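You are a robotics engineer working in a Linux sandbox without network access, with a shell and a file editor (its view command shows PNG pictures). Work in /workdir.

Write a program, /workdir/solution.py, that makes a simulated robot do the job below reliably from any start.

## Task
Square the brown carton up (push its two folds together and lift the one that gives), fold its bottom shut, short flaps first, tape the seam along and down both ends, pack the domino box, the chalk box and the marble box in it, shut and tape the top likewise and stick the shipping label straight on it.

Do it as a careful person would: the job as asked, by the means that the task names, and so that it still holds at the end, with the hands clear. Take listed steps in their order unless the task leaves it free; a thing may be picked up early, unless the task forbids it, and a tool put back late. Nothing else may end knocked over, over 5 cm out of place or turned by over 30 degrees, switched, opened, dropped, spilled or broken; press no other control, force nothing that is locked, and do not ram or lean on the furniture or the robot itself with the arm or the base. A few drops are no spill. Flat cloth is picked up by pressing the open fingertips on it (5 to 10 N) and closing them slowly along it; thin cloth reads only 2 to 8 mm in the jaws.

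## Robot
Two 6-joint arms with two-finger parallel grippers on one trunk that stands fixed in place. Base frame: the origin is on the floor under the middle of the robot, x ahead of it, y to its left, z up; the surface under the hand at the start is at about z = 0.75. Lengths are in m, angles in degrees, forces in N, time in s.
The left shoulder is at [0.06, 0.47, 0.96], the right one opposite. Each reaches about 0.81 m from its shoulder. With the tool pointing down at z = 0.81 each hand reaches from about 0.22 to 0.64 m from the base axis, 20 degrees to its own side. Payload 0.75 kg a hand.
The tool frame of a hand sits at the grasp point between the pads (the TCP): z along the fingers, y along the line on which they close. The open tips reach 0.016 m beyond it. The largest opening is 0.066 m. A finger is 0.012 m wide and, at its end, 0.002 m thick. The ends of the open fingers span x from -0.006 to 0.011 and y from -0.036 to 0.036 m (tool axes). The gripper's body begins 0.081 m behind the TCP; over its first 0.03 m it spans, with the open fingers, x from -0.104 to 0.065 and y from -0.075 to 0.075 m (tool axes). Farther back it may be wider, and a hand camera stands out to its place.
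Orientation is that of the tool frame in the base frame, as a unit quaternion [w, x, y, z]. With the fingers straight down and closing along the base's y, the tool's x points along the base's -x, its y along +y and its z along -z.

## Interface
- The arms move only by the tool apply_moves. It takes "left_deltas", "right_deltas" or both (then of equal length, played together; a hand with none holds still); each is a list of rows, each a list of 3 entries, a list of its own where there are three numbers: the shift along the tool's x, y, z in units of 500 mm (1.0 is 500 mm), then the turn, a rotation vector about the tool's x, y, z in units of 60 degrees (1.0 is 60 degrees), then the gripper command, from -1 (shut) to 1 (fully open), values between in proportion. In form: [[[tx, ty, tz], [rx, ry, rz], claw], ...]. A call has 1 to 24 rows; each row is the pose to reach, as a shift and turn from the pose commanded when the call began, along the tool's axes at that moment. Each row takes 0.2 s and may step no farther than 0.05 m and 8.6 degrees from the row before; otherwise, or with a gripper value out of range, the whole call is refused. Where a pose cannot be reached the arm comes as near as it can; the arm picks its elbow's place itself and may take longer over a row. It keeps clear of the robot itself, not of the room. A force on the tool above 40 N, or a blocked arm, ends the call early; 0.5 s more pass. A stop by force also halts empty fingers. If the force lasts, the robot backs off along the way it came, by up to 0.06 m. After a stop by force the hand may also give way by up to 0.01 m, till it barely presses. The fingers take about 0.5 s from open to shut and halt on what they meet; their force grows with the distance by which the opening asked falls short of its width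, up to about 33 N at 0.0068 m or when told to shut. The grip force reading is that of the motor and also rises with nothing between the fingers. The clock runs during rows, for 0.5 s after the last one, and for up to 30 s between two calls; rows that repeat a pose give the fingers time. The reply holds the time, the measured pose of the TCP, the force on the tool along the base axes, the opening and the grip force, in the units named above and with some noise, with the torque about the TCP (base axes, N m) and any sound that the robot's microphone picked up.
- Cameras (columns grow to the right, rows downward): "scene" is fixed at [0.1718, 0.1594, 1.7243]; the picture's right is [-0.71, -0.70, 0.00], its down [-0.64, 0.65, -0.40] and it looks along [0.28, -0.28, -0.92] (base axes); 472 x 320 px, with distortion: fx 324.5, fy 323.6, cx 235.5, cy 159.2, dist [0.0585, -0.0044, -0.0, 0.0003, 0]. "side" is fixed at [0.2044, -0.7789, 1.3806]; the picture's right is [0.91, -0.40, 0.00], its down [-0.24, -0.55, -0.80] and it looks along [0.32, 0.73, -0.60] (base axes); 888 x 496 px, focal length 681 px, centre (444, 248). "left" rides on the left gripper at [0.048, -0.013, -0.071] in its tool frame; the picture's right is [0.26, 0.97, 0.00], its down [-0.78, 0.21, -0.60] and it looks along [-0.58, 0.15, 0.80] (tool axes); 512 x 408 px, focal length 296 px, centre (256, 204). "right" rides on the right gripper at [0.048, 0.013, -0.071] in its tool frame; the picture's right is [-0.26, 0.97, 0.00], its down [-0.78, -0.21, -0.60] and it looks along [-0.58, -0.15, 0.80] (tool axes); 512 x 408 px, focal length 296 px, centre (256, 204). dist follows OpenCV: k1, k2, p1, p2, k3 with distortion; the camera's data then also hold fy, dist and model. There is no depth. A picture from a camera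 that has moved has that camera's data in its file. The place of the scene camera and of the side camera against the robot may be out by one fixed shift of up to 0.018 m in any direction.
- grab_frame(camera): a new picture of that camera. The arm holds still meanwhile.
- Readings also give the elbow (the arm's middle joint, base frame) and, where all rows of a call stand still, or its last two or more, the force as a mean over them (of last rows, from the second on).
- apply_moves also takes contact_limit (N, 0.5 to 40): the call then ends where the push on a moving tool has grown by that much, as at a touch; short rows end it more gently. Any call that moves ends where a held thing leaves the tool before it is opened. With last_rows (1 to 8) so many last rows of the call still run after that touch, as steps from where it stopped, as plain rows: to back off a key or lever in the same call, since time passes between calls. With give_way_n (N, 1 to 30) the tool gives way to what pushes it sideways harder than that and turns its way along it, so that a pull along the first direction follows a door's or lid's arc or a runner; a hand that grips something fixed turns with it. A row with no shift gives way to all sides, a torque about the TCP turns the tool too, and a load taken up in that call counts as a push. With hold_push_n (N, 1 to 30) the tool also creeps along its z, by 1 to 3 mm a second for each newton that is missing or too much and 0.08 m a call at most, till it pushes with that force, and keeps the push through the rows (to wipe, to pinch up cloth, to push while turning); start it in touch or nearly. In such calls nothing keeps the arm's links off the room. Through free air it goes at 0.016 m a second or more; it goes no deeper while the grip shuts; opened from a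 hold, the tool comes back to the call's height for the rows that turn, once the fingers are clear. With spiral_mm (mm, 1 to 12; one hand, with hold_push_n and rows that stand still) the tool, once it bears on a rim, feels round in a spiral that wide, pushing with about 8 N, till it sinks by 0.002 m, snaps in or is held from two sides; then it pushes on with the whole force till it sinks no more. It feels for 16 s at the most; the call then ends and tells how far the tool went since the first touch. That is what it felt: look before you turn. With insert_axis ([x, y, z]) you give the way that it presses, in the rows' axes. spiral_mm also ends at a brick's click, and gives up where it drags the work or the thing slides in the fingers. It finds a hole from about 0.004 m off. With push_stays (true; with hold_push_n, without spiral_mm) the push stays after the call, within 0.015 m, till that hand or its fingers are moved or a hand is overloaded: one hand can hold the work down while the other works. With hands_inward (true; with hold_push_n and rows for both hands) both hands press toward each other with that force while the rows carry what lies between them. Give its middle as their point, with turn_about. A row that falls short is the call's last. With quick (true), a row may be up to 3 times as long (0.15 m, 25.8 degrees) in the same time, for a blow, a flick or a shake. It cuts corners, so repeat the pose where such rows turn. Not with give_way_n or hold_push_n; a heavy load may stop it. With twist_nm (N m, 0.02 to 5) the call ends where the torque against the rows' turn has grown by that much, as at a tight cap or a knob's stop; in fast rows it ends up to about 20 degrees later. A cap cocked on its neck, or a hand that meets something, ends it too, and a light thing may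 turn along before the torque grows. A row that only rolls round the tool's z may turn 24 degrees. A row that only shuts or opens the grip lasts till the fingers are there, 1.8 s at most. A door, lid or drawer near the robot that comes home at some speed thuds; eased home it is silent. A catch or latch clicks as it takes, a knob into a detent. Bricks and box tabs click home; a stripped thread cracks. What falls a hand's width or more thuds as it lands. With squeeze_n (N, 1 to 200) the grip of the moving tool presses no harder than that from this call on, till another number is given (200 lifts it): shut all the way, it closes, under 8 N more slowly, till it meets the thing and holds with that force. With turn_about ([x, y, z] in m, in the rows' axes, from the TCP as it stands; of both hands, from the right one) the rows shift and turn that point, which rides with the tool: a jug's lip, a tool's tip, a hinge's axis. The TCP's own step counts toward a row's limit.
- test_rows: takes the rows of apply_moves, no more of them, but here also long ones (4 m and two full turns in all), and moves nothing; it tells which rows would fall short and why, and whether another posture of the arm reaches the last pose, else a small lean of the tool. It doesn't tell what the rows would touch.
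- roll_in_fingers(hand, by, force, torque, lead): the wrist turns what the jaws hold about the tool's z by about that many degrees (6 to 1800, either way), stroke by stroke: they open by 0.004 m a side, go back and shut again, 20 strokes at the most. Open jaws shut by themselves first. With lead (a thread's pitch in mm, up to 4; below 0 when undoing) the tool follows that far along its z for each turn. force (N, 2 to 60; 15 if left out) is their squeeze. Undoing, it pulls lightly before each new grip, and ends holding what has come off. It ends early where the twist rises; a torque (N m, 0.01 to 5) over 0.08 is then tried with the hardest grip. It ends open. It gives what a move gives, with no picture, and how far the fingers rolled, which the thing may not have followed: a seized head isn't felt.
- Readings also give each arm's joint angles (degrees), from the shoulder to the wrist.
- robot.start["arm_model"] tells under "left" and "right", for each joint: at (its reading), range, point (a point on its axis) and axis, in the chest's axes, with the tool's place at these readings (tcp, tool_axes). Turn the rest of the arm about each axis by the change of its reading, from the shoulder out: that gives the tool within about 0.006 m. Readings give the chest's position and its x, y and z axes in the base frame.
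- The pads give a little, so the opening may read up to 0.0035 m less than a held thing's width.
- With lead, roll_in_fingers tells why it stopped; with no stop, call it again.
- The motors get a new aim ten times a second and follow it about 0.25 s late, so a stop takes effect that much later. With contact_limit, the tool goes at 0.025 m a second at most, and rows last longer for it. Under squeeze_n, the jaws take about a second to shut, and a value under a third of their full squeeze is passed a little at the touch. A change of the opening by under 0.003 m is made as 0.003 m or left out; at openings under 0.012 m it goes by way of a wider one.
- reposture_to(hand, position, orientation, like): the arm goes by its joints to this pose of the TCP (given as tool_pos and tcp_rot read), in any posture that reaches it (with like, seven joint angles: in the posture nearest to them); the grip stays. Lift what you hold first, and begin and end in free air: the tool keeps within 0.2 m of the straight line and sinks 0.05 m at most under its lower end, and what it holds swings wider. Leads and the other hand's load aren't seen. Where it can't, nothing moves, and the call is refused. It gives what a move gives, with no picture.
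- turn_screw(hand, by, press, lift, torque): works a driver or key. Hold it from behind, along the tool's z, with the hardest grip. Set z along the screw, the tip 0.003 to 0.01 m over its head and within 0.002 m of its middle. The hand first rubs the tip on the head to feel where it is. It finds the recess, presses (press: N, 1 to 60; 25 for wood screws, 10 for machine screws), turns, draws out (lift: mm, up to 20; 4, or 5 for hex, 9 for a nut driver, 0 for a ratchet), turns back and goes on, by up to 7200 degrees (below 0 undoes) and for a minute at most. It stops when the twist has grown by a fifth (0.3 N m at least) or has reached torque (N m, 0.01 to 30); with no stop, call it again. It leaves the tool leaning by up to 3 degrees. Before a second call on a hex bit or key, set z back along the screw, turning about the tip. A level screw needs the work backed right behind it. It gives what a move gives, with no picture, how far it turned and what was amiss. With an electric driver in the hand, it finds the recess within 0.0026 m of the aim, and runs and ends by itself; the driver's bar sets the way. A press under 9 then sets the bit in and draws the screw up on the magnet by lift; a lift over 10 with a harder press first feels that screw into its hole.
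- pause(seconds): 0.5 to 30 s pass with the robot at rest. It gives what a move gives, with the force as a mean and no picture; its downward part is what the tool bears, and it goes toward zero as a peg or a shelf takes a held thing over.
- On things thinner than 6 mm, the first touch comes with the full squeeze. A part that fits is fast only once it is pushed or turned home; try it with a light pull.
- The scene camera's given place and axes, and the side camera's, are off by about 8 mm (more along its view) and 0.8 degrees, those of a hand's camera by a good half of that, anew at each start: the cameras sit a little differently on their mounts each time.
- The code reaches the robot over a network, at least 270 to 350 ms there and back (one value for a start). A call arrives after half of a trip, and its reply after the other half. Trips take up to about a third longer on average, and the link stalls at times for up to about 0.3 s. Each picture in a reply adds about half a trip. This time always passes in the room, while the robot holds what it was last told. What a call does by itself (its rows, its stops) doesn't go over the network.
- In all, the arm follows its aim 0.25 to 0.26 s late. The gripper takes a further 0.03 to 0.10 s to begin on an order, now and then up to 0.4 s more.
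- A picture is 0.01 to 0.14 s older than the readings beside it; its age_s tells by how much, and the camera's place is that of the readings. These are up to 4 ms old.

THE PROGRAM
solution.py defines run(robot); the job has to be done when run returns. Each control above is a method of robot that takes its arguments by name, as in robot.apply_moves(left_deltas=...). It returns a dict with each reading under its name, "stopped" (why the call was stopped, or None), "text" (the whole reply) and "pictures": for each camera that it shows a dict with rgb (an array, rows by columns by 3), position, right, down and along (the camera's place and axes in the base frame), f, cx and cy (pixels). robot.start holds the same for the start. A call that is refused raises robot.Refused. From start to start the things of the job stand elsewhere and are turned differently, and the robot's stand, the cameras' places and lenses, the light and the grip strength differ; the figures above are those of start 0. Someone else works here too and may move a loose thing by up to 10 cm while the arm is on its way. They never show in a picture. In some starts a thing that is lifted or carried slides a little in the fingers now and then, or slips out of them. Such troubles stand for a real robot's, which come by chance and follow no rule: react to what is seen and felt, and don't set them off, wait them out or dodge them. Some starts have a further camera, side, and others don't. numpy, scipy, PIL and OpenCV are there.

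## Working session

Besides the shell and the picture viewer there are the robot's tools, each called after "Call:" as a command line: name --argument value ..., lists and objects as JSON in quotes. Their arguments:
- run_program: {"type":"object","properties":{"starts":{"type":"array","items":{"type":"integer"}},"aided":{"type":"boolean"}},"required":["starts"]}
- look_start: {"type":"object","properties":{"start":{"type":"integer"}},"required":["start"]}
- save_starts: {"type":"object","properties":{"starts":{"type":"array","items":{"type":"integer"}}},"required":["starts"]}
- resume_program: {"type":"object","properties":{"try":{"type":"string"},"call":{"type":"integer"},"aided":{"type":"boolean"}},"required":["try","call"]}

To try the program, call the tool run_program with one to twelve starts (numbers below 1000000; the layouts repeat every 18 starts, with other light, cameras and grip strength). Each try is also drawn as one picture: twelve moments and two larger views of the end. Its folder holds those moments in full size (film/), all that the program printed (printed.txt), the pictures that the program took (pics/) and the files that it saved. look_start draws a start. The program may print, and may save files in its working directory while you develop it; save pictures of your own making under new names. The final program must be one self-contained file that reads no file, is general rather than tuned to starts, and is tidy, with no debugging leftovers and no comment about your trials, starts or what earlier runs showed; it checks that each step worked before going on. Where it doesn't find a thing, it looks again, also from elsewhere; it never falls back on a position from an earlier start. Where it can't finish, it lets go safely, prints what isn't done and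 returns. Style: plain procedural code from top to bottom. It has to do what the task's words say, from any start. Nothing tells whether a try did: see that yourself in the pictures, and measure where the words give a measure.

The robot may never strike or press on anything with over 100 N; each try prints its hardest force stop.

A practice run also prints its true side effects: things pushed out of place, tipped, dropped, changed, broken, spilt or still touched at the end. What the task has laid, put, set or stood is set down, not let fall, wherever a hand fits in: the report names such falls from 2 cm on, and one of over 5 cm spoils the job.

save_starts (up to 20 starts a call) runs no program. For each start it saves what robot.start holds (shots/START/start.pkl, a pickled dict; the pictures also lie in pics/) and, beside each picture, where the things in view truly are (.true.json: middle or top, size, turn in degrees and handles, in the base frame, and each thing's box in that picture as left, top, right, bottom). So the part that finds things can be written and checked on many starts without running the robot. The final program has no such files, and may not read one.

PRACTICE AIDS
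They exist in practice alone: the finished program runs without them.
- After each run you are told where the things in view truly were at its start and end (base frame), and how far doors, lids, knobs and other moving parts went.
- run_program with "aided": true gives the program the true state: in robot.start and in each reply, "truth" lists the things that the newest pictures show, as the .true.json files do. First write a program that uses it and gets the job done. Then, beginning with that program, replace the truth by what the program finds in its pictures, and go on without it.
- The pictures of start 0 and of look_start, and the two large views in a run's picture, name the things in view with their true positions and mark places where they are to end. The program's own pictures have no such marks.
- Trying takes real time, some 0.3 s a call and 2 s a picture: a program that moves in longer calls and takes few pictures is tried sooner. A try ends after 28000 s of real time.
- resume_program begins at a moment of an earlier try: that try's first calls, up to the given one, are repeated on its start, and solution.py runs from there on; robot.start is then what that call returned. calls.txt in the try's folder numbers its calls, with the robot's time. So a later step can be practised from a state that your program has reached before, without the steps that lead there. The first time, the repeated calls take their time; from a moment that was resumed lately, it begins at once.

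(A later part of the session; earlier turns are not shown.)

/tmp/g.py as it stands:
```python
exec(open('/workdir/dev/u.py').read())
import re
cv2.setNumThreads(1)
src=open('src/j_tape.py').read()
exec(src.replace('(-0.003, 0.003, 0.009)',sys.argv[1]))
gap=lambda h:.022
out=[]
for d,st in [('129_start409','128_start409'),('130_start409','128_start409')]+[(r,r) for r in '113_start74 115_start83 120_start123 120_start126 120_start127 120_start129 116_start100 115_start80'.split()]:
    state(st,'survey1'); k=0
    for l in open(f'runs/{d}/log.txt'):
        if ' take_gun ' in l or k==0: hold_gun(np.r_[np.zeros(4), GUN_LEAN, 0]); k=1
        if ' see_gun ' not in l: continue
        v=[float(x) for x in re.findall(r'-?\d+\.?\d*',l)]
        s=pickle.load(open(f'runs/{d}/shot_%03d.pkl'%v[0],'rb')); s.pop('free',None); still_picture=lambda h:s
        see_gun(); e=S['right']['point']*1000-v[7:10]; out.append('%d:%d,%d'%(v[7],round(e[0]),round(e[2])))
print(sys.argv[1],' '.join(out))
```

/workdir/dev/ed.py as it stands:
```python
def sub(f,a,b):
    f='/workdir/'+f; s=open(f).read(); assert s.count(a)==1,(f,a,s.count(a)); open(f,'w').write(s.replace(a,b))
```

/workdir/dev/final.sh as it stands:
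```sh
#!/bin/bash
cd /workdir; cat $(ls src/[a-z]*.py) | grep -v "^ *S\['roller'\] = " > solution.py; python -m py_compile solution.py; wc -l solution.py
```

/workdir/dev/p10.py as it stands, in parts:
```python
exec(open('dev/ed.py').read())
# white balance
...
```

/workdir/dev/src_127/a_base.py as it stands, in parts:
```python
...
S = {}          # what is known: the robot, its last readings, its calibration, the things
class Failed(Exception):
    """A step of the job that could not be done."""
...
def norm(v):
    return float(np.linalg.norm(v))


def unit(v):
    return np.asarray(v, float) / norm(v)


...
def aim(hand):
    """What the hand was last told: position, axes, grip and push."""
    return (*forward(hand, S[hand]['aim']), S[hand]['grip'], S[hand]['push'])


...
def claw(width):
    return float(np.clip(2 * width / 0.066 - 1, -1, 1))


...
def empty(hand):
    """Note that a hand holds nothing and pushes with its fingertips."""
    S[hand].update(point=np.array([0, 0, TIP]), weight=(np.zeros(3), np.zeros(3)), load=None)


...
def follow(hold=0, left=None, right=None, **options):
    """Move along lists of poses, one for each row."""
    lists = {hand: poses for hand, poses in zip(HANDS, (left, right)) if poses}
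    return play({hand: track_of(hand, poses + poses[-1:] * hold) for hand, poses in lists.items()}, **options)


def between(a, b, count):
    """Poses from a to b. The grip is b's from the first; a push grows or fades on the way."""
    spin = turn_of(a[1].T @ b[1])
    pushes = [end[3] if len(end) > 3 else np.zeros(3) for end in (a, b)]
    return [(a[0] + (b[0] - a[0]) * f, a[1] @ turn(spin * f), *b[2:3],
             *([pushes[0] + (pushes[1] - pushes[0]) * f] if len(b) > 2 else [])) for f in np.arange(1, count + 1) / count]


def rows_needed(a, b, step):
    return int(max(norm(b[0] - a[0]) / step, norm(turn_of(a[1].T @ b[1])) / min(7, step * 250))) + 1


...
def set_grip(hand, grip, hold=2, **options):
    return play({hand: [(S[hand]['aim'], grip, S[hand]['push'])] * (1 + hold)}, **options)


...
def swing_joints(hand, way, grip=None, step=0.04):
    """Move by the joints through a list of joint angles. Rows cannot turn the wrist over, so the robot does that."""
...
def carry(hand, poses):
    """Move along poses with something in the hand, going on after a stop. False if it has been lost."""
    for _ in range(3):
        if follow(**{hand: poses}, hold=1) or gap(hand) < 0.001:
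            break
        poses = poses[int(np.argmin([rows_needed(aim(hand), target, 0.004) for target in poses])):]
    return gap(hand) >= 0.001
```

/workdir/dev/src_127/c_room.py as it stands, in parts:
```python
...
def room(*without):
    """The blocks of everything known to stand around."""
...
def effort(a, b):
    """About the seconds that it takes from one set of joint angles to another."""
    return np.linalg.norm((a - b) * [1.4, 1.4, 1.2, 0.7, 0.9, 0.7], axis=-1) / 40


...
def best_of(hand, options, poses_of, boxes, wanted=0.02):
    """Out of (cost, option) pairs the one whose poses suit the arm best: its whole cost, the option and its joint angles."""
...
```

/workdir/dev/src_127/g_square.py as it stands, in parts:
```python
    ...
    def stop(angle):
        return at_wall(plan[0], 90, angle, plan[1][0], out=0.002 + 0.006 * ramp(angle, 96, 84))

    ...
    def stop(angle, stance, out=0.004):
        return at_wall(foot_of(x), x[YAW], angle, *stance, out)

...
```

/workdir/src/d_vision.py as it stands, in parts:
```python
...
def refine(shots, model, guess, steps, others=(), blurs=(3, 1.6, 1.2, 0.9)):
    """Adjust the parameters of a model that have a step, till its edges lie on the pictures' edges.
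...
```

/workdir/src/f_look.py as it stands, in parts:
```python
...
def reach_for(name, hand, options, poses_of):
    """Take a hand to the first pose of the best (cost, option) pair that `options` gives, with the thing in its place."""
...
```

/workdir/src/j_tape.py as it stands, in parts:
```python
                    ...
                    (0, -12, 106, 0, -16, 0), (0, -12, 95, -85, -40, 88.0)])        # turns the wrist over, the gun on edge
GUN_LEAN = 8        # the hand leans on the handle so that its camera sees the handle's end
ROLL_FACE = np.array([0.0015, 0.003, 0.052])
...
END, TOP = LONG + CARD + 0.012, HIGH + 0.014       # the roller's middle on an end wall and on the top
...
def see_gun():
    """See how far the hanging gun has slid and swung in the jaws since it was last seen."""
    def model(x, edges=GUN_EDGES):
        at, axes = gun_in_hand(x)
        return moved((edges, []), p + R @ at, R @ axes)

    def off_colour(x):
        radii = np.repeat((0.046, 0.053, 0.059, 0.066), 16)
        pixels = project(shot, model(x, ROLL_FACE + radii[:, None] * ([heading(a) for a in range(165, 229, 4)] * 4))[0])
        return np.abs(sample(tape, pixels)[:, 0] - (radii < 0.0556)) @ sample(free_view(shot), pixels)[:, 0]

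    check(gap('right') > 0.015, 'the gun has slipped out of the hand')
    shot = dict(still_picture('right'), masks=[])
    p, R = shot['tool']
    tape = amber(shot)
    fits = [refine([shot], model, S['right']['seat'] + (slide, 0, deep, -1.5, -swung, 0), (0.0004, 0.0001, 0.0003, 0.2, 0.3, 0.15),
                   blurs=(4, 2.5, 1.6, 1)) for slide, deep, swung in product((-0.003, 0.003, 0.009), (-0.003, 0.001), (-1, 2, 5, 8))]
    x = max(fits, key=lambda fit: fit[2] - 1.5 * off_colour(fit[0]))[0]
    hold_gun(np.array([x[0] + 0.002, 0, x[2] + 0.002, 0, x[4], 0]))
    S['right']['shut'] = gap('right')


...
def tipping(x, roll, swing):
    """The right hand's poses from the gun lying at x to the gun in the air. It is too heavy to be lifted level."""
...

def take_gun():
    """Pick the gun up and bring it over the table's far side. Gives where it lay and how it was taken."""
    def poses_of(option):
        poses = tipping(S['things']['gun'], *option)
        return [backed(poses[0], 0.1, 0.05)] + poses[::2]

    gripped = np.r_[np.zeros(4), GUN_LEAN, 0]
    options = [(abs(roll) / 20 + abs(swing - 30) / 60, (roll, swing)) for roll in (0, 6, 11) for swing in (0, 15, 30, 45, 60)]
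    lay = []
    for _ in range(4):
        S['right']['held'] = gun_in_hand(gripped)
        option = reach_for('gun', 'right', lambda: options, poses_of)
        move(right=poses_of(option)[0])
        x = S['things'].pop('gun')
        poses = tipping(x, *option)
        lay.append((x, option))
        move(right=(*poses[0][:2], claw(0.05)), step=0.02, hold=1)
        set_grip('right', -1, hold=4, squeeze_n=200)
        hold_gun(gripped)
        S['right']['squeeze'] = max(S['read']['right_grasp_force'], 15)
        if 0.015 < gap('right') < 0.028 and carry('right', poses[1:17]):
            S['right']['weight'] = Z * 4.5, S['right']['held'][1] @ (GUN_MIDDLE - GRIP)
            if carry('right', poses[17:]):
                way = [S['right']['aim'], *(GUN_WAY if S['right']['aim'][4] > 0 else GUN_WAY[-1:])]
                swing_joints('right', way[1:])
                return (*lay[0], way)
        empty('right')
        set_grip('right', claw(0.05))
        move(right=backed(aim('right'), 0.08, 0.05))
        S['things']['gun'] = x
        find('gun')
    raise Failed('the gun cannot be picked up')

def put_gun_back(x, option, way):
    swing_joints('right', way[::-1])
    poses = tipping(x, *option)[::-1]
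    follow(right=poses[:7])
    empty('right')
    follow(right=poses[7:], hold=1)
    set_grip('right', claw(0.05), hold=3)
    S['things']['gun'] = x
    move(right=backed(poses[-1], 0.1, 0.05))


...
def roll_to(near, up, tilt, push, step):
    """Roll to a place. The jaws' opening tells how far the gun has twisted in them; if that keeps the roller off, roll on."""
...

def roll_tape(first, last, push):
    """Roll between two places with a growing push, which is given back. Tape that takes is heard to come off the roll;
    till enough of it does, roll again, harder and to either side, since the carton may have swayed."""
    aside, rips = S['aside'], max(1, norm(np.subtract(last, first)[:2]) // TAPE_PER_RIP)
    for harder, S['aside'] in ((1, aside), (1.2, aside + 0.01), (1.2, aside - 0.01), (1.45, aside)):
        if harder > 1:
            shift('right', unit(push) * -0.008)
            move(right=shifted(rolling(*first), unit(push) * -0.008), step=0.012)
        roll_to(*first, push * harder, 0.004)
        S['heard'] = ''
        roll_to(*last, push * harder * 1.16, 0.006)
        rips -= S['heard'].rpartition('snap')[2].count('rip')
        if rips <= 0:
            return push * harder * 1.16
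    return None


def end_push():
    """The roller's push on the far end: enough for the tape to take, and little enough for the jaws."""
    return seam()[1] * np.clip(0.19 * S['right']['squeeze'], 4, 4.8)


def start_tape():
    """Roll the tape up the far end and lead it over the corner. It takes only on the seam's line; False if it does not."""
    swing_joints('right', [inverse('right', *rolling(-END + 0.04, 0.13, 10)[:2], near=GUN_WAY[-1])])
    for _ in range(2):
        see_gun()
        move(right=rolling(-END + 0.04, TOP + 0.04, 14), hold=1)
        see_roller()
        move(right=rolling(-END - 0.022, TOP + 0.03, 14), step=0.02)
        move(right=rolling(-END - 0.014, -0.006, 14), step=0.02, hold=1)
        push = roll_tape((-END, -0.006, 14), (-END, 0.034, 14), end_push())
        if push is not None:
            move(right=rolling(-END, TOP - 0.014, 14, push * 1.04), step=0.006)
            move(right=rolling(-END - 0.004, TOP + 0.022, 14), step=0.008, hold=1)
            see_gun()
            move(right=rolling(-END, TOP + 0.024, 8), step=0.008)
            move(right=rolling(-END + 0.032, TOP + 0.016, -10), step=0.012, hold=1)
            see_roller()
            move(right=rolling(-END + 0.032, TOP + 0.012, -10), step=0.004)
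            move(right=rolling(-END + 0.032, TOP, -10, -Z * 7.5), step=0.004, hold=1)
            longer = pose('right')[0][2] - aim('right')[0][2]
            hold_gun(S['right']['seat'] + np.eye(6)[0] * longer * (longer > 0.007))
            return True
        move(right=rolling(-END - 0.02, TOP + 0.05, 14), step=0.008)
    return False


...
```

```bash
cd /workdir && cp -r src dev/src_130 && cat > /tmp/ed1.py <<'E'
exec(open('dev/ed.py').read())
f='src/j_tape.py'
sub(f,"""GUN_LEAN = 8 ""","""GUN_TIPS = [(roll / 20 + abs(swing - 30) / 60, (roll, swing)) for roll in (0, 6, 11) for swing in (0, 15, 30, 45, 60)]
GUN_LEAN = 8 """)
sub(f,"""    options = [(abs(roll) / 20 + abs(swing - 30) / 60, (roll, swing)) for roll in (0, 6, 11) for swing in (0, 15, 30, 45, 60)]
""","")
sub(f,"reach_for('gun', 'right', lambda: options, poses_of)","reach_for('gun', 'right', lambda: GUN_TIPS, poses_of)")
sub(f,"""def take_gun():""",'''def swing_gun(way):
    """Take the gun along a way of joint angles, going on after a stop."""
    for _ in range(3):
        if swing_joints('right', way):
            return
        way = way[int(np.argmin(effort(np.array(way), S['right']['aim']))):]
    raise Failed('the gun is held up on its way')


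def take_gun():''')
sub(f,"swing_joints('right', way[1:])","swing_gun(way[1:])")
sub(f,"""    swing_joints('right', way[::-1])
    poses = tipping(x, *option)[::-1]
    follow(right=poses[:7])
    empty('right')
    follow(right=poses[7:], hold=1)
    set_grip('right', claw(0.05), hold=3)
""",'''    """Lay the gun down where it lay; it is tipped another way if the arm needs that, as the gun now sits in the jaws."""
    swing_gun(way[::-1])
    option = best_of('right', [(-1, option), *GUN_TIPS], lambda tip: tipping(x, *tip)[::-2], room('table'))[1] or option
    poses = tipping(x, *option)[::-1]
    carry('right', between(aim('right'), poses[0], rows_needed(aim('right'), poses[0], 0.02)) + poses[1:7])
    S['right']['weight'] = 0 * Z, 0 * Z
    carry('right', poses[7:])
    set_grip('right', claw(0.05), hold=3)
    empty('right')
''')
sub(f,"""    fits = [refine([shot], model, S['right']['seat'] + (slide, 0, deep, -1.5, -swung, 0), (0.0004, 0.0001, 0.0003, 0.2, 0.3, 0.15),
                   blurs=(4, 2.5, 1.6, 1)) for slide, deep, swung in product((-0.003, 0.003, 0.009), (-0.003, 0.001), (-1, 2, 5, 8))]
    x = max(fits, key=lambda fit: fit[2] - 1.5 * off_colour(fit[0]))[0]
""","""    guesses = product(np.arange(-0.003, 0.028, 0.006), (-0.003, 0.001), (-1, 2, 5, 8))
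    fits = [refine([shot], model, S['right']['seat'] + (slide, 0, deep, -1.5, -swung, 0), (0.0004, 0.0001, 0.0003, 0.2, 0.3, 0.15),
                   blurs=(4, 2.5, 1.6, 1)) for slide, deep, swung in guesses]
    x = max(fits, key=lambda fit: fit[2] - 4 * off_colour(fit[0]))[0]
""")
sub(f,'''def roll_tape(first, last, push):''','''def roll_tape(first, last, push, least=0, side=0.01):''')
sub(f,"""    for harder, S['aside'] in ((1, aside), (1.2, aside + 0.01), (1.2, aside - 0.01), (1.45, aside)):
""","""    for harder, S['aside'] in ((1, aside), (1.2, aside + side), (1.2, aside - side), (1.45, aside)):
        force = unit(push) * max(norm(push) * harder, least)
""")
sub(f,"roll_to(*first, push * harder, 0.004)","roll_to(*first, force, 0.004)")
sub(f,"roll_to(*last, push * harder * 1.16, 0.006)","roll_to(*last, force * 1.16, 0.006)")
sub(f,"return push * harder * 1.16","return force * 1.16")
sub(f,"(-END, 0.034, 14), end_push())","(-END, 0.034, 14), end_push(), 4.8, -0.009)")
sub(f,'''"""The roller's push on the far end: enough''','''"""The roller's push on an end: enough''')
E
python /tmp/ed1.py && sed -i "s/exec(src.replace('(-0.003, 0.003, 0.009)',sys.argv\[1\]))/exec(src.replace('4 * off_colour',sys.argv[1]+' * off_colour'))/" /tmp/g.py && export OMP_NUM_THREADS=1 && (time python /tmp/g.py 4 & python /tmp/g.py 2.5; wait)
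```

```text
4 195:1,3 221:1,5 189:1,4 218:3,5 190:-3,4 201:-3,1 190:0,-1 198:2,2 187:0,-5 194:1,3 183:2,-4 189:2,0 183:2,-1 189:2,0 185:0,-13 189:1,-10 183:1,-11 194:1,-10 183:1,-2 188:2,-7 185:1,-5 190:1,-4 192:-3,-6 194:-1,-8 188:-3,-8 191:-2,-8 190:-3,-6 193:-4,-4 195:-4,-4 198:-4,-2 184:1,6 188:0,6 188:1,-4 190:3,0 184:1,2 187:1,5
2.5 195:1,3 221:1,5 189:1,4 218:3,5 190:-3,4 201:-3,1 190:0,-1 198:2,2 187:0,-5 194:1,3 183:2,-4 189:2,0 183:2,-1 189:2,0 185:0,-13 189:1,-10 183:1,-11 194:1,-10 183:1,-2 188:2,-7 185:1,-5 190:1,-4 192:-3,-6 194:-1,-8 188:-3,-8 191:-2,-8 190:-3,-6 193:-4,-4 195:-4,-4 198:-4,-2 184:1,6 188:0,6 188:1,-4 190:3,0 184:1,2 187:1,5
real	1m35.744s
user	1m22.592s
sys	0m12.005s
```

```bash
cd /workdir && sed -i 's/fit\[2\] - 4 \* off_colour/fit[2] - 3 * off_colour/' src/j_tape.py && export OMP_NUM_THREADS=1 && head -30 dev/all.txt | tr '\n' ' ' | cut -c1-300; echo; A=$(cat dev/all.txt | tr ' ' '\n' | sed -n '1p;5p'); B=$(cat dev/all.txt | tr ' ' '\n' | sed -n '9p;14p'); (python dev/dry.py e72.py $A > /tmp/d1.txt 2>&1 & python dev/dry.py e72.py $B > /tmp/d2.txt 2>&1; wait); tail -n 6 /tmp/d1.txt /tmp/d2.txt | cut -c1-200
```

```text
101_start54:survey1 101_start55:survey1 101_start56:survey1 101_start57:survey1 098_start40:survey1 101_start59:survey1 101_start60:survey1 098_start43:survey1 101_start44:survey1 101_start45:survey1 101_start46:survey1 101_start47:survey1 097_start30:survey1 101_start49:survey1 097_start14:survey1 

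==> /tmp/d1.txt <==
101_start54
    ok, robot time 1119 cpu 27
098_start40
    ok, robot time 1112 cpu 25

==> /tmp/d2.txt <==
101_start44
    ok, robot time 1110 cpu 26
101_start49
    ok, robot time 1115 cpu 26
```

```bash
cd /workdir && bash dev/final.sh && cp solution.py dev/final_v3.py
```

```text
2508 solution.py
```

Call:
run_program --starts '[370,409,435,448]'

```text
start 370: the program ran to its end; ended at 1336 s after 611 calls; force stops 0; side effects: none; picture: runs/131_start370/film.png
truly, at the start (base frame, m): brown carton middle [0.448, -0.08, 0.752], turned -108.0 degrees; domino box middle [0.368, 0.176, 0.773], turned -87.0 degrees; brown carton inside top [0.406, -0.067, 0.828], turned -108.0 degrees; chalk box middle [0.46, 0.16, 0.77], turned -80.0 degrees; marble box middle [0.454, 0.27, 0.778], turned -76.0 degrees; shipping label middle [0.582, 0.197, 0.831], turned -84.0 degrees; brown carton front bottom flap middle [0.364, -0.053, 0.752], turned to 0.0 degrees (shut 90.0, open 0.0); brown carton left bottom flap middle [0.378, -0.021, 0.758], turned to 0.0 degrees (shut 90.0, open 0.0); brown carton back bottom flap middle [0.319, -0.196, 0.761], turned to 0.0 degrees (shut 90.0, open 0.0); brown carton left wall middle [0.459, -0.047, 0.758], turned to 2.0 degrees (shut 90.0, open 0.0); brown carton back wall middle [0.403, -0.223, 0.761], turned to 178.0 degrees (shut 90.0, open 0.0); brown carton right bottom flap middle [0.312, -0.231, 0.754], turned to -0.0 degrees (shut 90.0, open 0.0); brown carton right wall middle [0.393, -0.257, 0.754], turned to 2.0 degrees (shut 90.0, open 0.0); brown carton front top flap middle [0.533, -0.107, 0.752], turned to 0.0 degrees (shut 90.0, open 0.0); brown carton left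 top flap middle [0.54, -0.072, 0.758], turned to 0.0 degrees (shut 90.0, open 0.0); brown carton back top flap middle [0.488, -0.25, 0.761], turned to 0.0 degrees (shut 90.0, open 0.0)
truly, at the end (base frame, m): brown carton middle [0.428, -0.087, 0.802], turned -23.0 degrees; domino box middle [0.365, -0.142, 0.774], turned 158.0 degrees; brown carton inside top [0.398, -0.158, 0.758], turned -23.0 degrees; chalk box middle [0.365, -0.144, 0.805], turned -22.0 degrees; marble box middle [0.463, -0.185, 0.78], turned 157.0 degrees; shipping label middle [0.408, -0.124, 0.855], turned -109.0 degrees; brown carton back top flap middle [0.379, -0.191, 0.853], turned to 90.2 degrees (shut 90.0, open 0.0); brown carton back wall middle [0.364, -0.227, 0.802], turned to 88.3 degrees (shut 90.0, open 0.0); brown carton left top flap middle [0.327, -0.13, 0.849], turned to 89.9 degrees (shut 90.0, open 0.0); brown carton right top flap middle [0.464, -0.184, 0.849], turned to 89.9 degrees (shut 90.0, open 0.0); brown carton front top flap middle [0.413, -0.122, 0.853], turned to 90.3 degrees (shut 90.0, open 0.0); brown carton back bottom flap middle [0.379, -0.191, 0.752], turned to 90.0 degrees (shut 90.0, open 0.0); brown carton left wall middle [0.293, -0.114, 0.802], turned to 91.7 degrees (shut 90.0, open 0.0); red tape gun middle [0.479, -0.486, 0.785], turned 14.0 degrees; brown carton right wall middle [0.499, -0.2, 0.802], turned to 91.7 degrees (shut 90.0, open 0.0); brown carton left bottom flap middle [0.327, -0.13, 0.755], turned to 89.7 degrees (shut 90.0, open 0.0)
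truly, parts that move: brown carton front bottom flap turns from 90 (shut) to 0 (open) degrees: 0 at the start, 0 to 90.4 on the way, 90 at the end; brown carton left bottom flap turns from 90 (shut) to 0 (open) degrees: 0 at the start, 0 to 107.5 on the way, 89.7 at the end; brown carton back bottom flap turns from 90 (shut) to 0 (open) degrees: 0 at the start, -3.2 to 90.3 on the way, 90 at the end; brown carton left wall turns from 90 (shut) to 0 (open) degrees: 2 at the start, 2 to 135 on the way, 91.7 at the end; brown carton back wall turns from 90 (shut) to 0 (open) degrees: 178 at the start, 45 to 178 on the way, 88.3 at the end; brown carton right bottom flap turns from 90 (shut) to 0 (open) degrees: -0 at the start, -0 to 111.7 on the way, 89.7 at the end; brown carton right wall turns from 90 (shut) to 0 (open) degrees: 2 at the start, 2 to 135 on the way, 91.7 at the end; brown carton front top flap turns from 90 (shut) to 0 (open) degrees: 0 at the start, -56.9 to 90.3 on the way, 90.3 at the end
The carton is packed, taped and labelled.

start 409: the program ran to its end; ended at 1335 s after 616 calls; force stops 0; side effects: none; picture: runs/131_start409/film.png
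truly, at the start (base frame, m): brown carton middle [0.401, -0.146, 0.752], turned -75.0 degrees; domino box middle [0.317, 0.08, 0.773], turned -92.0 degrees; brown carton inside top [0.358, -0.157, 0.828], turned -75.0 degrees; chalk box middle [0.407, 0.057, 0.77], turned -85.0 degrees; marble box middle [0.409, 0.168, 0.778], turned -81.0 degrees; shipping label middle [0.532, 0.086, 0.831], turned -89.0 degrees; brown carton left wall middle [0.392, -0.112, 0.758], turned to 2.0 degrees (shut 90.0, open 0.0); brown carton front bottom flap middle [0.315, -0.168, 0.752], turned to 0.0 degrees (shut 90.0, open 0.0); brown carton left bottom flap middle [0.31, -0.133, 0.758], turned to 0.0 degrees (shut 90.0, open 0.0); brown carton back wall middle [0.438, -0.291, 0.761], turned to 178.0 degrees (shut 90.0, open 0.0); brown carton back bottom flap middle [0.352, -0.313, 0.761], turned to 0.0 degrees (shut 90.0, open 0.0); brown carton left top flap middle [0.474, -0.091, 0.758], turned to 0.0 degrees (shut 90.0, open 0.0); brown carton front top flap middle [0.487, -0.124, 0.752], turned to 0.0 degrees (shut 90.0, open 0.0); brown carton right wall middle [0.447, -0.325, 0.754], turned to 2.0 degrees (shut 90.0, open 0.0); brown carton right bottom flap middle [0.365, -0.346, 0.754], turned to -0.0 degrees (shut 90.0, open 0.0); brown carton back top flap middle [0.524, -0.269, 0.761], turned to 0.0 degrees (shut 90.0, open 0.0)
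truly, at the end (base frame, m): brown carton middle [0.367, -0.23, 0.802], turned 156.0 degrees; domino box middle [0.368, -0.147, 0.774], turned 156.0 degrees; brown carton inside top [0.398, -0.16, 0.758], turned 156.0 degrees; chalk box middle [0.367, -0.146, 0.805], turned 156.0 degrees; marble box middle [0.461, -0.188, 0.78], turned 66.0 degrees; shipping label middle [0.41, -0.128, 0.855], turned -111.0 degrees; brown carton front top flap middle [0.382, -0.195, 0.853], turned to 90.2 degrees (shut 90.0, open 0.0); brown carton right top flap middle [0.328, -0.128, 0.849], turned to 89.9 degrees (shut 90.0, open 0.0); brown carton left top flap middle [0.462, -0.189, 0.849], turned to 89.9 degrees (shut 90.0, open 0.0); brown carton back top flap middle [0.408, -0.122, 0.853], turned to 90.2 degrees (shut 90.0, open 0.0); brown carton front bottom flap middle [0.382, -0.195, 0.752], turned to 90.0 degrees (shut 90.0, open 0.0); brown carton right wall middle [0.293, -0.114, 0.802], turned to 88.0 degrees (shut 90.0, open 0.0); brown carton left wall middle [0.498, -0.203, 0.802], turned to 88.0 degrees (shut 90.0, open 0.0); brown carton right bottom flap middle [0.328, -0.128, 0.755], turned to 89.7 degrees (shut 90.0, open 0.0); brown carton left bottom flap middle [0.462, -0.189, 0.755], turned to 89.7 degrees (shut 90.0, open 0.0); red tape gun middle [0.441, -0.592, 0.785], turned 12.0 degrees
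truly, parts that move: brown carton left wall turns from 90 (shut) to 0 (open) degrees: 2 at the start, 2 to 135 on the way, 88 at the end; brown carton front bottom flap turns from 90 (shut) to 0 (open) degrees: 0 at the start, -1 to 90.3 on the way, 90 at the end; brown carton left bottom flap turns from 90 (shut) to 0 (open) degrees: 0 at the start, 0 to 101.7 on the way, 89.7 at the end; brown carton back wall turns from 90 (shut) to 0 (open) degrees: 178 at the start, 45 to 178 on the way, 92 at the end; brown carton back bottom flap turns from 90 (shut) to 0 (open) degrees: 0 at the start, -2.9 to 90.3 on the way, 90 at the end; brown carton left top flap turns from 90 (shut) to 0 (open) degrees: 0 at the start, -0.4 to 105 on the way, 89.9 at the end; brown carton front top flap turns from 90 (shut) to 0 (open) degrees: 0 at the start, -67.7 to 90.3 on the way, 90.2 at the end; brown carton right wall turns from 90 (shut) to 0 (open) degrees: 2 at the start, 2 to 135 on the way, 88 at the end
The carton is packed, taped and labelled.

start 435: the program ran to its end; ended at 1339 s after 615 calls; force stops 0; side effects: none; picture: runs/131_start435/film.png
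truly, at the start (base frame, m): brown carton middle [0.429, -0.058, 0.752], turned -98.0 degrees; domino box middle [0.393, 0.176, 0.773], turned -86.0 degrees; brown carton inside top [0.384, -0.052, 0.828], turned -98.0 degrees; chalk box middle [0.485, 0.162, 0.77], turned -79.0 degrees; marble box middle [0.477, 0.272, 0.778], turned -75.0 degrees; shipping label middle [0.606, 0.201, 0.831], turned -83.0 degrees; brown carton left bottom flap middle [0.349, -0.011, 0.758], turned to 0.0 degrees (shut 90.0, open 0.0); brown carton front bottom flap middle [0.341, -0.046, 0.752], turned to 0.0 degrees (shut 90.0, open 0.0); brown carton back bottom flap middle [0.32, -0.194, 0.761], turned to 0.0 degrees (shut 90.0, open 0.0); brown carton left wall middle [0.433, -0.023, 0.758], turned to 2.0 degrees (shut 90.0, open 0.0); brown carton right bottom flap middle [0.319, -0.229, 0.754], turned to -0.0 degrees (shut 90.0, open 0.0); brown carton back wall middle [0.408, -0.206, 0.761], turned to 178.0 degrees (shut 90.0, open 0.0); brown carton right wall middle [0.403, -0.241, 0.754], turned to 2.0 degrees (shut 90.0, open 0.0); brown carton left top flap middle [0.518, -0.035, 0.758], turned to 0.0 degrees (shut 90.0, open 0.0); brown carton front top flap middle [0.517, -0.07, 0.752], turned to 0.0 degrees (shut 90.0, open 0.0); black packing board middle [0.503, 0.224, 0.753], turned -83.0 degrees
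truly, at the end (base frame, m): brown carton middle [0.356, -0.234, 0.802], turned 154.0 degrees; domino box middle [0.357, -0.147, 0.774], turned 154.0 degrees; brown carton inside top [0.389, -0.165, 0.758], turned 154.0 degrees; chalk box middle [0.356, -0.149, 0.805], turned -26.0 degrees; marble box middle [0.451, -0.198, 0.78], turned -116.0 degrees; shipping label middle [0.399, -0.133, 0.855], turned -113.0 degrees; brown carton front top flap middle [0.373, -0.199, 0.853], turned to 90.3 degrees (shut 90.0, open 0.0); brown carton right top flap middle [0.321, -0.13, 0.849], turned to 90.0 degrees (shut 90.0, open 0.0); brown carton left top flap middle [0.452, -0.197, 0.849], turned to 90.0 degrees (shut 90.0, open 0.0); brown carton back top flap middle [0.4, -0.127, 0.853], turned to 90.3 degrees (shut 90.0, open 0.0); red tape gun middle [0.463, -0.444, 0.785], turned 11.0 degrees; brown carton front bottom flap middle [0.373, -0.199, 0.752], turned to 90.0 degrees (shut 90.0, open 0.0); brown carton right wall middle [0.286, -0.114, 0.802], turned to 87.4 degrees (shut 90.0, open 0.0); brown carton left wall middle [0.487, -0.212, 0.802], turned to 87.4 degrees (shut 90.0, open 0.0); green side board middle [0.463, -0.469, 0.753], turned -90.0 degrees; brown carton right bottom flap middle [0.321, -0.13, 0.755], turned to 89.7 degrees (shut 90.0, open 0.0)
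truly, parts that move: brown carton left bottom flap turns from 90 (shut) to 0 (open) degrees: 0 at the start, 0 to 104.4 on the way, 89.7 at the end; brown carton front bottom flap turns from 90 (shut) to 0 (open) degrees: 0 at the start, -1.7 to 90.3 on the way, 90 at the end; brown carton back bottom flap turns from 90 (shut) to 0 (open) degrees: 0 at the start, -2.2 to 90.4 on the way, 90 at the end; brown carton left wall turns from 90 (shut) to 0 (open) degrees: 2 at the start, 2 to 135 on the way, 87.4 at the end; brown carton right bottom flap turns from 90 (shut) to 0 (open) degrees: -0 at the start, -0 to 106.7 on the way, 89.7 at the end; brown carton back wall turns from 90 (shut) to 0 (open) degrees: 178 at the start, 45 to 178 on the way, 92.6 at the end; brown carton right wall turns from 90 (shut) to 0 (open) degrees: 2 at the start, 2 to 135 on the way, 87.4 at the end; brown carton left top flap turns from 90 (shut) to 0 (open) degrees: 0 at the start, -0.5 to 104.2 on the way, 90 at the end
The carton is packed, taped and labelled.

start 448: the program ran to its end; ended at 1351 s after 582 calls; force stops 0; side effects: none; picture: runs/131_start448/film.png
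truly, at the start (base frame, m): brown carton middle [0.348, -0.093, 0.752], turned -94.0 degrees; domino box middle [0.339, 0.163, 0.773], turned -93.0 degrees; brown carton inside top [0.304, -0.089, 0.828], turned -94.0 degrees; chalk box middle [0.429, 0.138, 0.77], turned -86.0 degrees; marble box middle [0.434, 0.248, 0.778], turned -82.0 degrees; shipping label middle [0.554, 0.163, 0.831], turned -90.0 degrees; black packing board middle [0.454, 0.198, 0.753], turned -90.0 degrees; brown carton left wall middle [0.351, -0.058, 0.758], turned to 2.0 degrees (shut 90.0, open 0.0); brown carton left bottom flap middle [0.266, -0.051, 0.758], turned to 0.0 degrees (shut 90.0, open 0.0); label feeder middle [0.58, 0.164, 0.793], turned -90.0 degrees; brown carton left top flap middle [0.435, -0.064, 0.758], turned to 0.0 degrees (shut 90.0, open 0.0); brown carton front bottom flap middle [0.26, -0.086, 0.752], turned to 0.0 degrees (shut 90.0, open 0.0); brown carton front top flap middle [0.437, -0.099, 0.752], turned to 0.0 degrees (shut 90.0, open 0.0); brown carton back wall middle [0.337, -0.242, 0.761], turned to 178.0 degrees (shut 90.0, open 0.0); brown carton back bottom flap middle [0.248, -0.235, 0.761], turned to 0.0 degrees (shut 90.0, open 0.0); brown carton back top flap middle [0.426, -0.249, 0.761], turned to 0.0 degrees (shut 90.0, open 0.0)
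truly, at the end (base frame, m): brown carton middle [0.427, -0.089, 0.802], turned -30.0 degrees; domino box middle [0.358, -0.136, 0.774], turned -30.0 degrees; brown carton inside top [0.388, -0.155, 0.758], turned -30.0 degrees; chalk box middle [0.359, -0.136, 0.805], turned 150.0 degrees; marble box middle [0.451, -0.193, 0.78], turned -31.0 degrees; shipping label middle [0.399, -0.127, 0.855], turned -120.0 degrees; brown carton back top flap middle [0.365, -0.187, 0.853], turned to 90.2 degrees (shut 90.0, open 0.0); brown carton back wall middle [0.346, -0.22, 0.802], turned to 88.6 degrees (shut 90.0, open 0.0); red tape gun middle [0.385, -0.49, 0.785], turned 11.0 degrees; brown carton right top flap middle [0.45, -0.191, 0.849], turned to 90.0 degrees (shut 90.0, open 0.0); brown carton left top flap middle [0.322, -0.118, 0.849], turned to 90.0 degrees (shut 90.0, open 0.0); green side board middle [0.379, -0.51, 0.753], turned -88.0 degrees; brown carton front top flap middle [0.407, -0.122, 0.853], turned to 90.3 degrees (shut 90.0, open 0.0); brown carton back bottom flap middle [0.365, -0.187, 0.752], turned to 90.0 degrees (shut 90.0, open 0.0); brown carton right wall middle [0.483, -0.211, 0.802], turned to 91.5 degrees (shut 90.0, open 0.0); brown carton left wall middle [0.29, -0.098, 0.802], turned to 91.5 degrees (shut 90.0, open 0.0)
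truly, parts that move: brown carton left wall turns from 90 (shut) to 0 (open) degrees: 2 at the start, 2 to 135 on the way, 91.5 at the end; brown carton left bottom flap turns from 90 (shut) to 0 (open) degrees: 0 at the start, 0 to 103.6 on the way, 89.7 at the end; brown carton left top flap turns from 90 (shut) to 0 (open) degrees: 0 at the start, 0 to 104.1 on the way, 90 at the end; brown carton front bottom flap turns from 90 (shut) to 0 (open) degrees: 0 at the start, -0.1 to 90.3 on the way, 90 at the end; brown carton front top flap turns from 90 (shut) to 0 (open) degrees: 0 at the start, -58.7 to 90.3 on the way, 90.3 at the end; brown carton back wall turns from 90 (shut) to 0 (open) degrees: 178 at the start, 45 to 178 on the way, 88.6 at the end; brown carton back bottom flap turns from 90 (shut) to 0 (open) degrees: 0 at the start, -2.9 to 90.3 on the way, 90 at the end; brown carton back top flap turns from 90 (shut) to 0 (open) degrees: 0 at the start, -65.9 to 90.3 on the way, 90.2 at the end
The carton is packed, taped and labelled.
```

```bash
cd /workdir; cat dev/ends.py; python dev/ends.py 131
```

```text
import sys,glob
from PIL import Image,ImageDraw
rs=sorted(glob.glob('runs/%s_*'%sys.argv[1]))
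W=Image.new('RGB',(420*3,330*((len(rs)+2)//3)))
for i,r in enumerate(rs):
    im=Image.open(r+'/film.png').convert('RGB').crop((1000,400,1254,600)).resize((420,330),Image.LANCZOS)
    ImageDraw.Draw(im).text((4,4),r[5:],fill=(255,255,0)); W.paste(im,(i%3*420,i//3*330))
W.save('/tmp/ends.png')
```

View /tmp/ends.png

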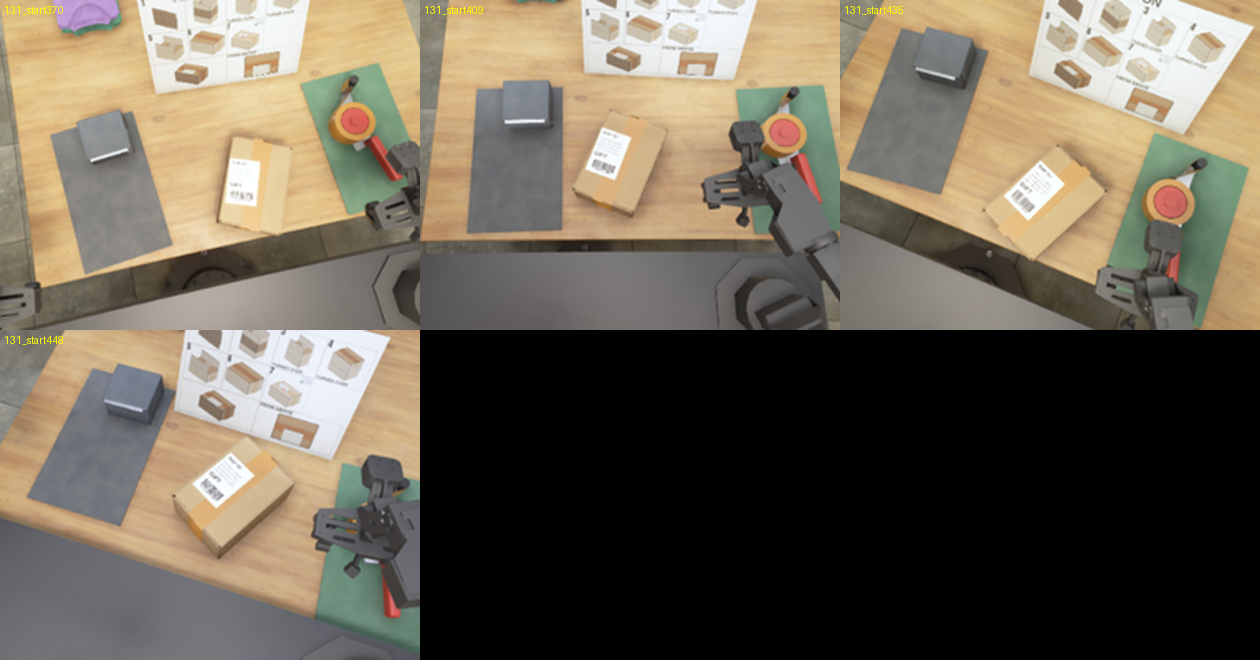

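Call:
run_program --starts '[461,474,487,500,513,526,539,552,565,578,591,604]'

```text
start 461: the program ran to its end; ended at 1353 s after 610 calls; force stops 0; side effects: none; picture: runs/132_start461/film.png
truly, at the start (base frame, m): brown carton middle [0.412, -0.141, 0.752], turned -81.0 degrees; domino box middle [0.375, 0.087, 0.773], turned -93.0 degrees; brown carton inside top [0.368, -0.148, 0.828], turned -81.0 degrees; chalk box middle [0.465, 0.061, 0.77], turned -86.0 degrees; marble box middle [0.471, 0.171, 0.778], turned -82.0 degrees; shipping label middle [0.59, 0.086, 0.831], turned -90.0 degrees; brown carton left bottom flap middle [0.322, -0.12, 0.758], turned to 0.0 degrees (shut 90.0, open 0.0); brown carton front bottom flap middle [0.324, -0.155, 0.752], turned to 0.0 degrees (shut 90.0, open 0.0); brown carton left wall middle [0.406, -0.107, 0.758], turned to 2.0 degrees (shut 90.0, open 0.0); brown carton back bottom flap middle [0.347, -0.303, 0.761], turned to 0.0 degrees (shut 90.0, open 0.0); brown carton back wall middle [0.435, -0.289, 0.761], turned to 178.0 degrees (shut 90.0, open 0.0); brown carton left top flap middle [0.49, -0.094, 0.758], turned to 0.0 degrees (shut 90.0, open 0.0); brown carton front top flap middle [0.499, -0.128, 0.752], turned to 0.0 degrees (shut 90.0, open 0.0); brown carton back top flap middle [0.522, -0.276, 0.761], turned to 0.0 degrees (shut 90.0, open 0.0); black packing board middle [0.49, 0.121, 0.753], turned -90.0 degrees; label feeder middle [0.616, 0.086, 0.793], turned -90.0 degrees
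truly, at the end (base frame, m): brown carton middle [0.358, -0.238, 0.802], turned 152.0 degrees; domino box middle [0.362, -0.153, 0.774], turned 151.0 degrees; brown carton inside top [0.393, -0.171, 0.758], turned 152.0 degrees; chalk box middle [0.359, -0.152, 0.805], turned -28.0 degrees; marble box middle [0.455, -0.205, 0.78], turned 62.0 degrees; shipping label middle [0.402, -0.143, 0.855], turned -117.0 degrees; brown carton front top flap middle [0.375, -0.205, 0.853], turned to 90.2 degrees (shut 90.0, open 0.0); brown carton right top flap middle [0.326, -0.133, 0.849], turned to 89.9 degrees (shut 90.0, open 0.0); brown carton left top flap middle [0.455, -0.205, 0.849], turned to 89.9 degrees (shut 90.0, open 0.0); brown carton back top flap middle [0.406, -0.133, 0.853], turned to 90.2 degrees (shut 90.0, open 0.0); brown carton front bottom flap middle [0.375, -0.205, 0.752], turned to 90.0 degrees (shut 90.0, open 0.0); brown carton right wall middle [0.292, -0.117, 0.802], turned to 87.5 degrees (shut 90.0, open 0.0); brown carton left wall middle [0.49, -0.221, 0.802], turned to 87.5 degrees (shut 90.0, open 0.0); brown carton left bottom flap middle [0.455, -0.205, 0.755], turned to 89.7 degrees (shut 90.0, open 0.0); brown carton back wall middle [0.424, -0.1, 0.802], turned to 92.6 degrees (shut 90.0, open 0.0); brown carton back bottom flap middle [0.406, -0.133, 0.752], turned to 90.0 degrees (shut 90.0, open 0.0)
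truly, parts that move: brown carton left bottom flap turns from 90 (shut) to 0 (open) degrees: 0 at the start, 0 to 101.8 on the way, 89.7 at the end; brown carton front bottom flap turns from 90 (shut) to 0 (open) degrees: 0 at the start, -1.5 to 90.3 on the way, 90 at the end; brown carton left wall turns from 90 (shut) to 0 (open) degrees: 2 at the start, 2 to 135 on the way, 87.5 at the end; brown carton back bottom flap turns from 90 (shut) to 0 (open) degrees: 0 at the start, -1.5 to 90.3 on the way, 90 at the end; brown carton back wall turns from 90 (shut) to 0 (open) degrees: 178 at the start, 45 to 178 on the way, 92.6 at the end; brown carton left top flap turns from 90 (shut) to 0 (open) degrees: 0 at the start, -0.3 to 105.5 on the way, 89.9 at the end; brown carton front top flap turns from 90 (shut) to 0 (open) degrees: 0 at the start, -66.7 to 90.3 on the way, 90.2 at the end; brown carton back top flap turns from 90 (shut) to 0 (open) degrees: 0 at the start, -58.7 to 90.3 on the way, 90.2 at the end
The carton is packed, taped and labelled.

start 474: the program ran to its end; ended at 1352 s after 598 calls; force stops 0; side effects: none; picture: runs/132_start474/film.png
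truly, at the start (base frame, m): brown carton middle [0.438, -0.065, 0.752], turned -86.0 degrees; domino box middle [0.583, 0.37, 0.773], turned 103.0 degrees; brown carton inside top [0.393, -0.068, 0.828], turned -86.0 degrees; chalk box middle [0.489, 0.37, 0.77], turned 110.0 degrees; marble box middle [0.514, 0.262, 0.778], turned 114.0 degrees; shipping label middle [0.375, 0.312, 0.831], turned 106.0 degrees; brown carton left bottom flap middle [0.351, -0.036, 0.758], turned to 0.0 degrees (shut 90.0, open 0.0); brown carton front bottom flap middle [0.349, -0.071, 0.752], turned to 0.0 degrees (shut 90.0, open 0.0); brown carton left wall middle [0.435, -0.03, 0.758], turned to 2.0 degrees (shut 90.0, open 0.0); brown carton left top flap middle [0.52, -0.024, 0.758], turned to 0.0 degrees (shut 90.0, open 0.0); label feeder middle [0.35, 0.305, 0.793], turned 106.0 degrees; brown carton front top flap middle [0.526, -0.059, 0.752], turned to 0.0 degrees (shut 90.0, open 0.0); brown carton back bottom flap middle [0.36, -0.221, 0.761], turned to 0.0 degrees (shut 90.0, open 0.0); brown carton back wall middle [0.448, -0.215, 0.761], turned to 178.0 degrees (shut 90.0, open 0.0); black packing board middle [0.481, 0.305, 0.753], turned 106.0 degrees; brown carton back top flap middle [0.537, -0.209, 0.761], turned to 0.0 degrees (shut 90.0, open 0.0)
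truly, at the end (base frame, m): brown carton middle [0.36, -0.237, 0.802], turned 156.0 degrees; domino box middle [0.362, -0.152, 0.774], turned -25.0 degrees; brown carton inside top [0.392, -0.167, 0.758], turned 156.0 degrees; chalk box middle [0.359, -0.15, 0.805], turned -25.0 degrees; marble box middle [0.459, -0.197, 0.78], turned -25.0 degrees; shipping label middle [0.399, -0.139, 0.855], turned -113.0 degrees; label feeder middle [0.351, 0.305, 0.793], turned 105.0 degrees; brown carton front top flap middle [0.376, -0.203, 0.853], turned to 90.2 degrees (shut 90.0, open 0.0); red tape gun middle [0.424, -0.454, 0.785], turned 13.0 degrees; brown carton right top flap middle [0.322, -0.134, 0.849], turned to 90.0 degrees (shut 90.0, open 0.0); brown carton left top flap middle [0.455, -0.198, 0.849], turned to 90.0 degrees (shut 90.0, open 0.0); green side board middle [0.421, -0.474, 0.753], turned -86.0 degrees; brown carton back top flap middle [0.402, -0.13, 0.853], turned to 90.3 degrees (shut 90.0, open 0.0); brown carton front bottom flap middle [0.376, -0.203, 0.752], turned to 90.0 degrees (shut 90.0, open 0.0); black packing board middle [0.481, 0.305, 0.753], turned 106.0 degrees; brown carton right wall middle [0.287, -0.12, 0.802], turned to 87.4 degrees (shut 90.0, open 0.0)
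truly, parts that move: brown carton left bottom flap turns from 90 (shut) to 0 (open) degrees: 0 at the start, 0 to 106.3 on the way, 89.7 at the end; brown carton front bottom flap turns from 90 (shut) to 0 (open) degrees: 0 at the start, -1.5 to 90.3 on the way, 90 at the end; brown carton left wall turns from 90 (shut) to 0 (open) degrees: 2 at the start, 2 to 132.1 on the way, 87.4 at the end; brown carton left top flap turns from 90 (shut) to 0 (open) degrees: 0 at the start, -1.2 to 105.3 on the way, 90 at the end; brown carton front top flap turns from 90 (shut) to 0 (open) degrees: 0 at the start, -65.2 to 90.3 on the way, 90.2 at the end; brown carton back bottom flap turns from 90 (shut) to 0 (open) degrees: 0 at the start, -1.8 to 90.3 on the way, 90 at the end; brown carton back wall turns from 90 (shut) to 0 (open) degrees: 178 at the start, 47.9 to 178 on the way, 92.6 at the end; brown carton back top flap turns from 90 (shut) to 0 (open) degrees: 0 at the start, -52.9 to 90.3 on the way, 90.3 at the end
The carton is packed, taped and labelled.

start 487: the program ran to its end; ended at 1295 s after 582 calls; force stops 0; side effects: none; picture: runs/132_start487/film.png
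truly, at the start (base frame, m): brown carton middle [0.362, -0.008, 0.752], turned -90.0 degrees; domino box middle [0.273, 0.247, 0.773], turned -98.0 degrees; brown carton inside top [0.317, -0.008, 0.828], turned -90.0 degrees; chalk box middle [0.361, 0.214, 0.77], turned -91.0 degrees; marble box middle [0.375, 0.323, 0.778], turned -87.0 degrees; shipping label middle [0.487, 0.228, 0.831], turned -95.0 degrees; brown carton left wall middle [0.362, 0.027, 0.758], turned to 2.0 degrees (shut 90.0, open 0.0); brown carton left bottom flap middle [0.277, 0.027, 0.758], turned to 0.0 degrees (shut 90.0, open 0.0); brown carton front bottom flap middle [0.273, -0.009, 0.752], turned to 0.0 degrees (shut 90.0, open 0.0); brown carton left top flap middle [0.447, 0.027, 0.758], turned to 0.0 degrees (shut 90.0, open 0.0); brown carton front top flap middle [0.451, -0.008, 0.752], turned to 0.0 degrees (shut 90.0, open 0.0); brown carton back wall middle [0.363, -0.158, 0.761], turned to 178.0 degrees (shut 90.0, open 0.0); brown carton back bottom flap middle [0.274, -0.158, 0.761], turned to 0.0 degrees (shut 90.0, open 0.0); brown carton back top flap middle [0.452, -0.158, 0.761], turned to 0.0 degrees (shut 90.0, open 0.0); brown carton right bottom flap middle [0.278, -0.194, 0.754], turned to -0.0 degrees (shut 90.0, open 0.0); black packing board middle [0.391, 0.271, 0.753], turned -95.0 degrees
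truly, at the end (base frame, m): brown carton middle [0.42, -0.075, 0.802], turned -24.0 degrees; domino box middle [0.36, -0.131, 0.774], turned 157.0 degrees; brown carton inside top [0.389, -0.146, 0.758], turned -24.0 degrees; chalk box middle [0.359, -0.133, 0.805], turned -23.0 degrees; marble box middle [0.457, -0.176, 0.78], turned -114.0 degrees; shipping label middle [0.4, -0.116, 0.855], turned -113.0 degrees; red tape gun middle [0.371, -0.384, 0.785], turned 9.0 degrees; brown carton back top flap middle [0.375, -0.182, 0.853], turned to 90.3 degrees (shut 90.0, open 0.0); brown carton back wall middle [0.359, -0.217, 0.802], turned to 90.7 degrees (shut 90.0, open 0.0); green side board middle [0.359, -0.403, 0.753], turned -90.0 degrees; brown carton left top flap middle [0.322, -0.116, 0.849], turned to 90.0 degrees (shut 90.0, open 0.0); black packing board middle [0.391, 0.271, 0.753], turned -95.0 degrees; brown carton right top flap middle [0.457, -0.176, 0.849], turned to 90.0 degrees (shut 90.0, open 0.0); brown carton front top flap middle [0.405, -0.11, 0.853], turned to 90.3 degrees (shut 90.0, open 0.0); brown carton back bottom flap middle [0.375, -0.182, 0.752], turned to 90.0 degrees (shut 90.0, open 0.0); brown carton left wall middle [0.287, -0.101, 0.802], turned to 89.3 degrees (shut 90.0, open 0.0)
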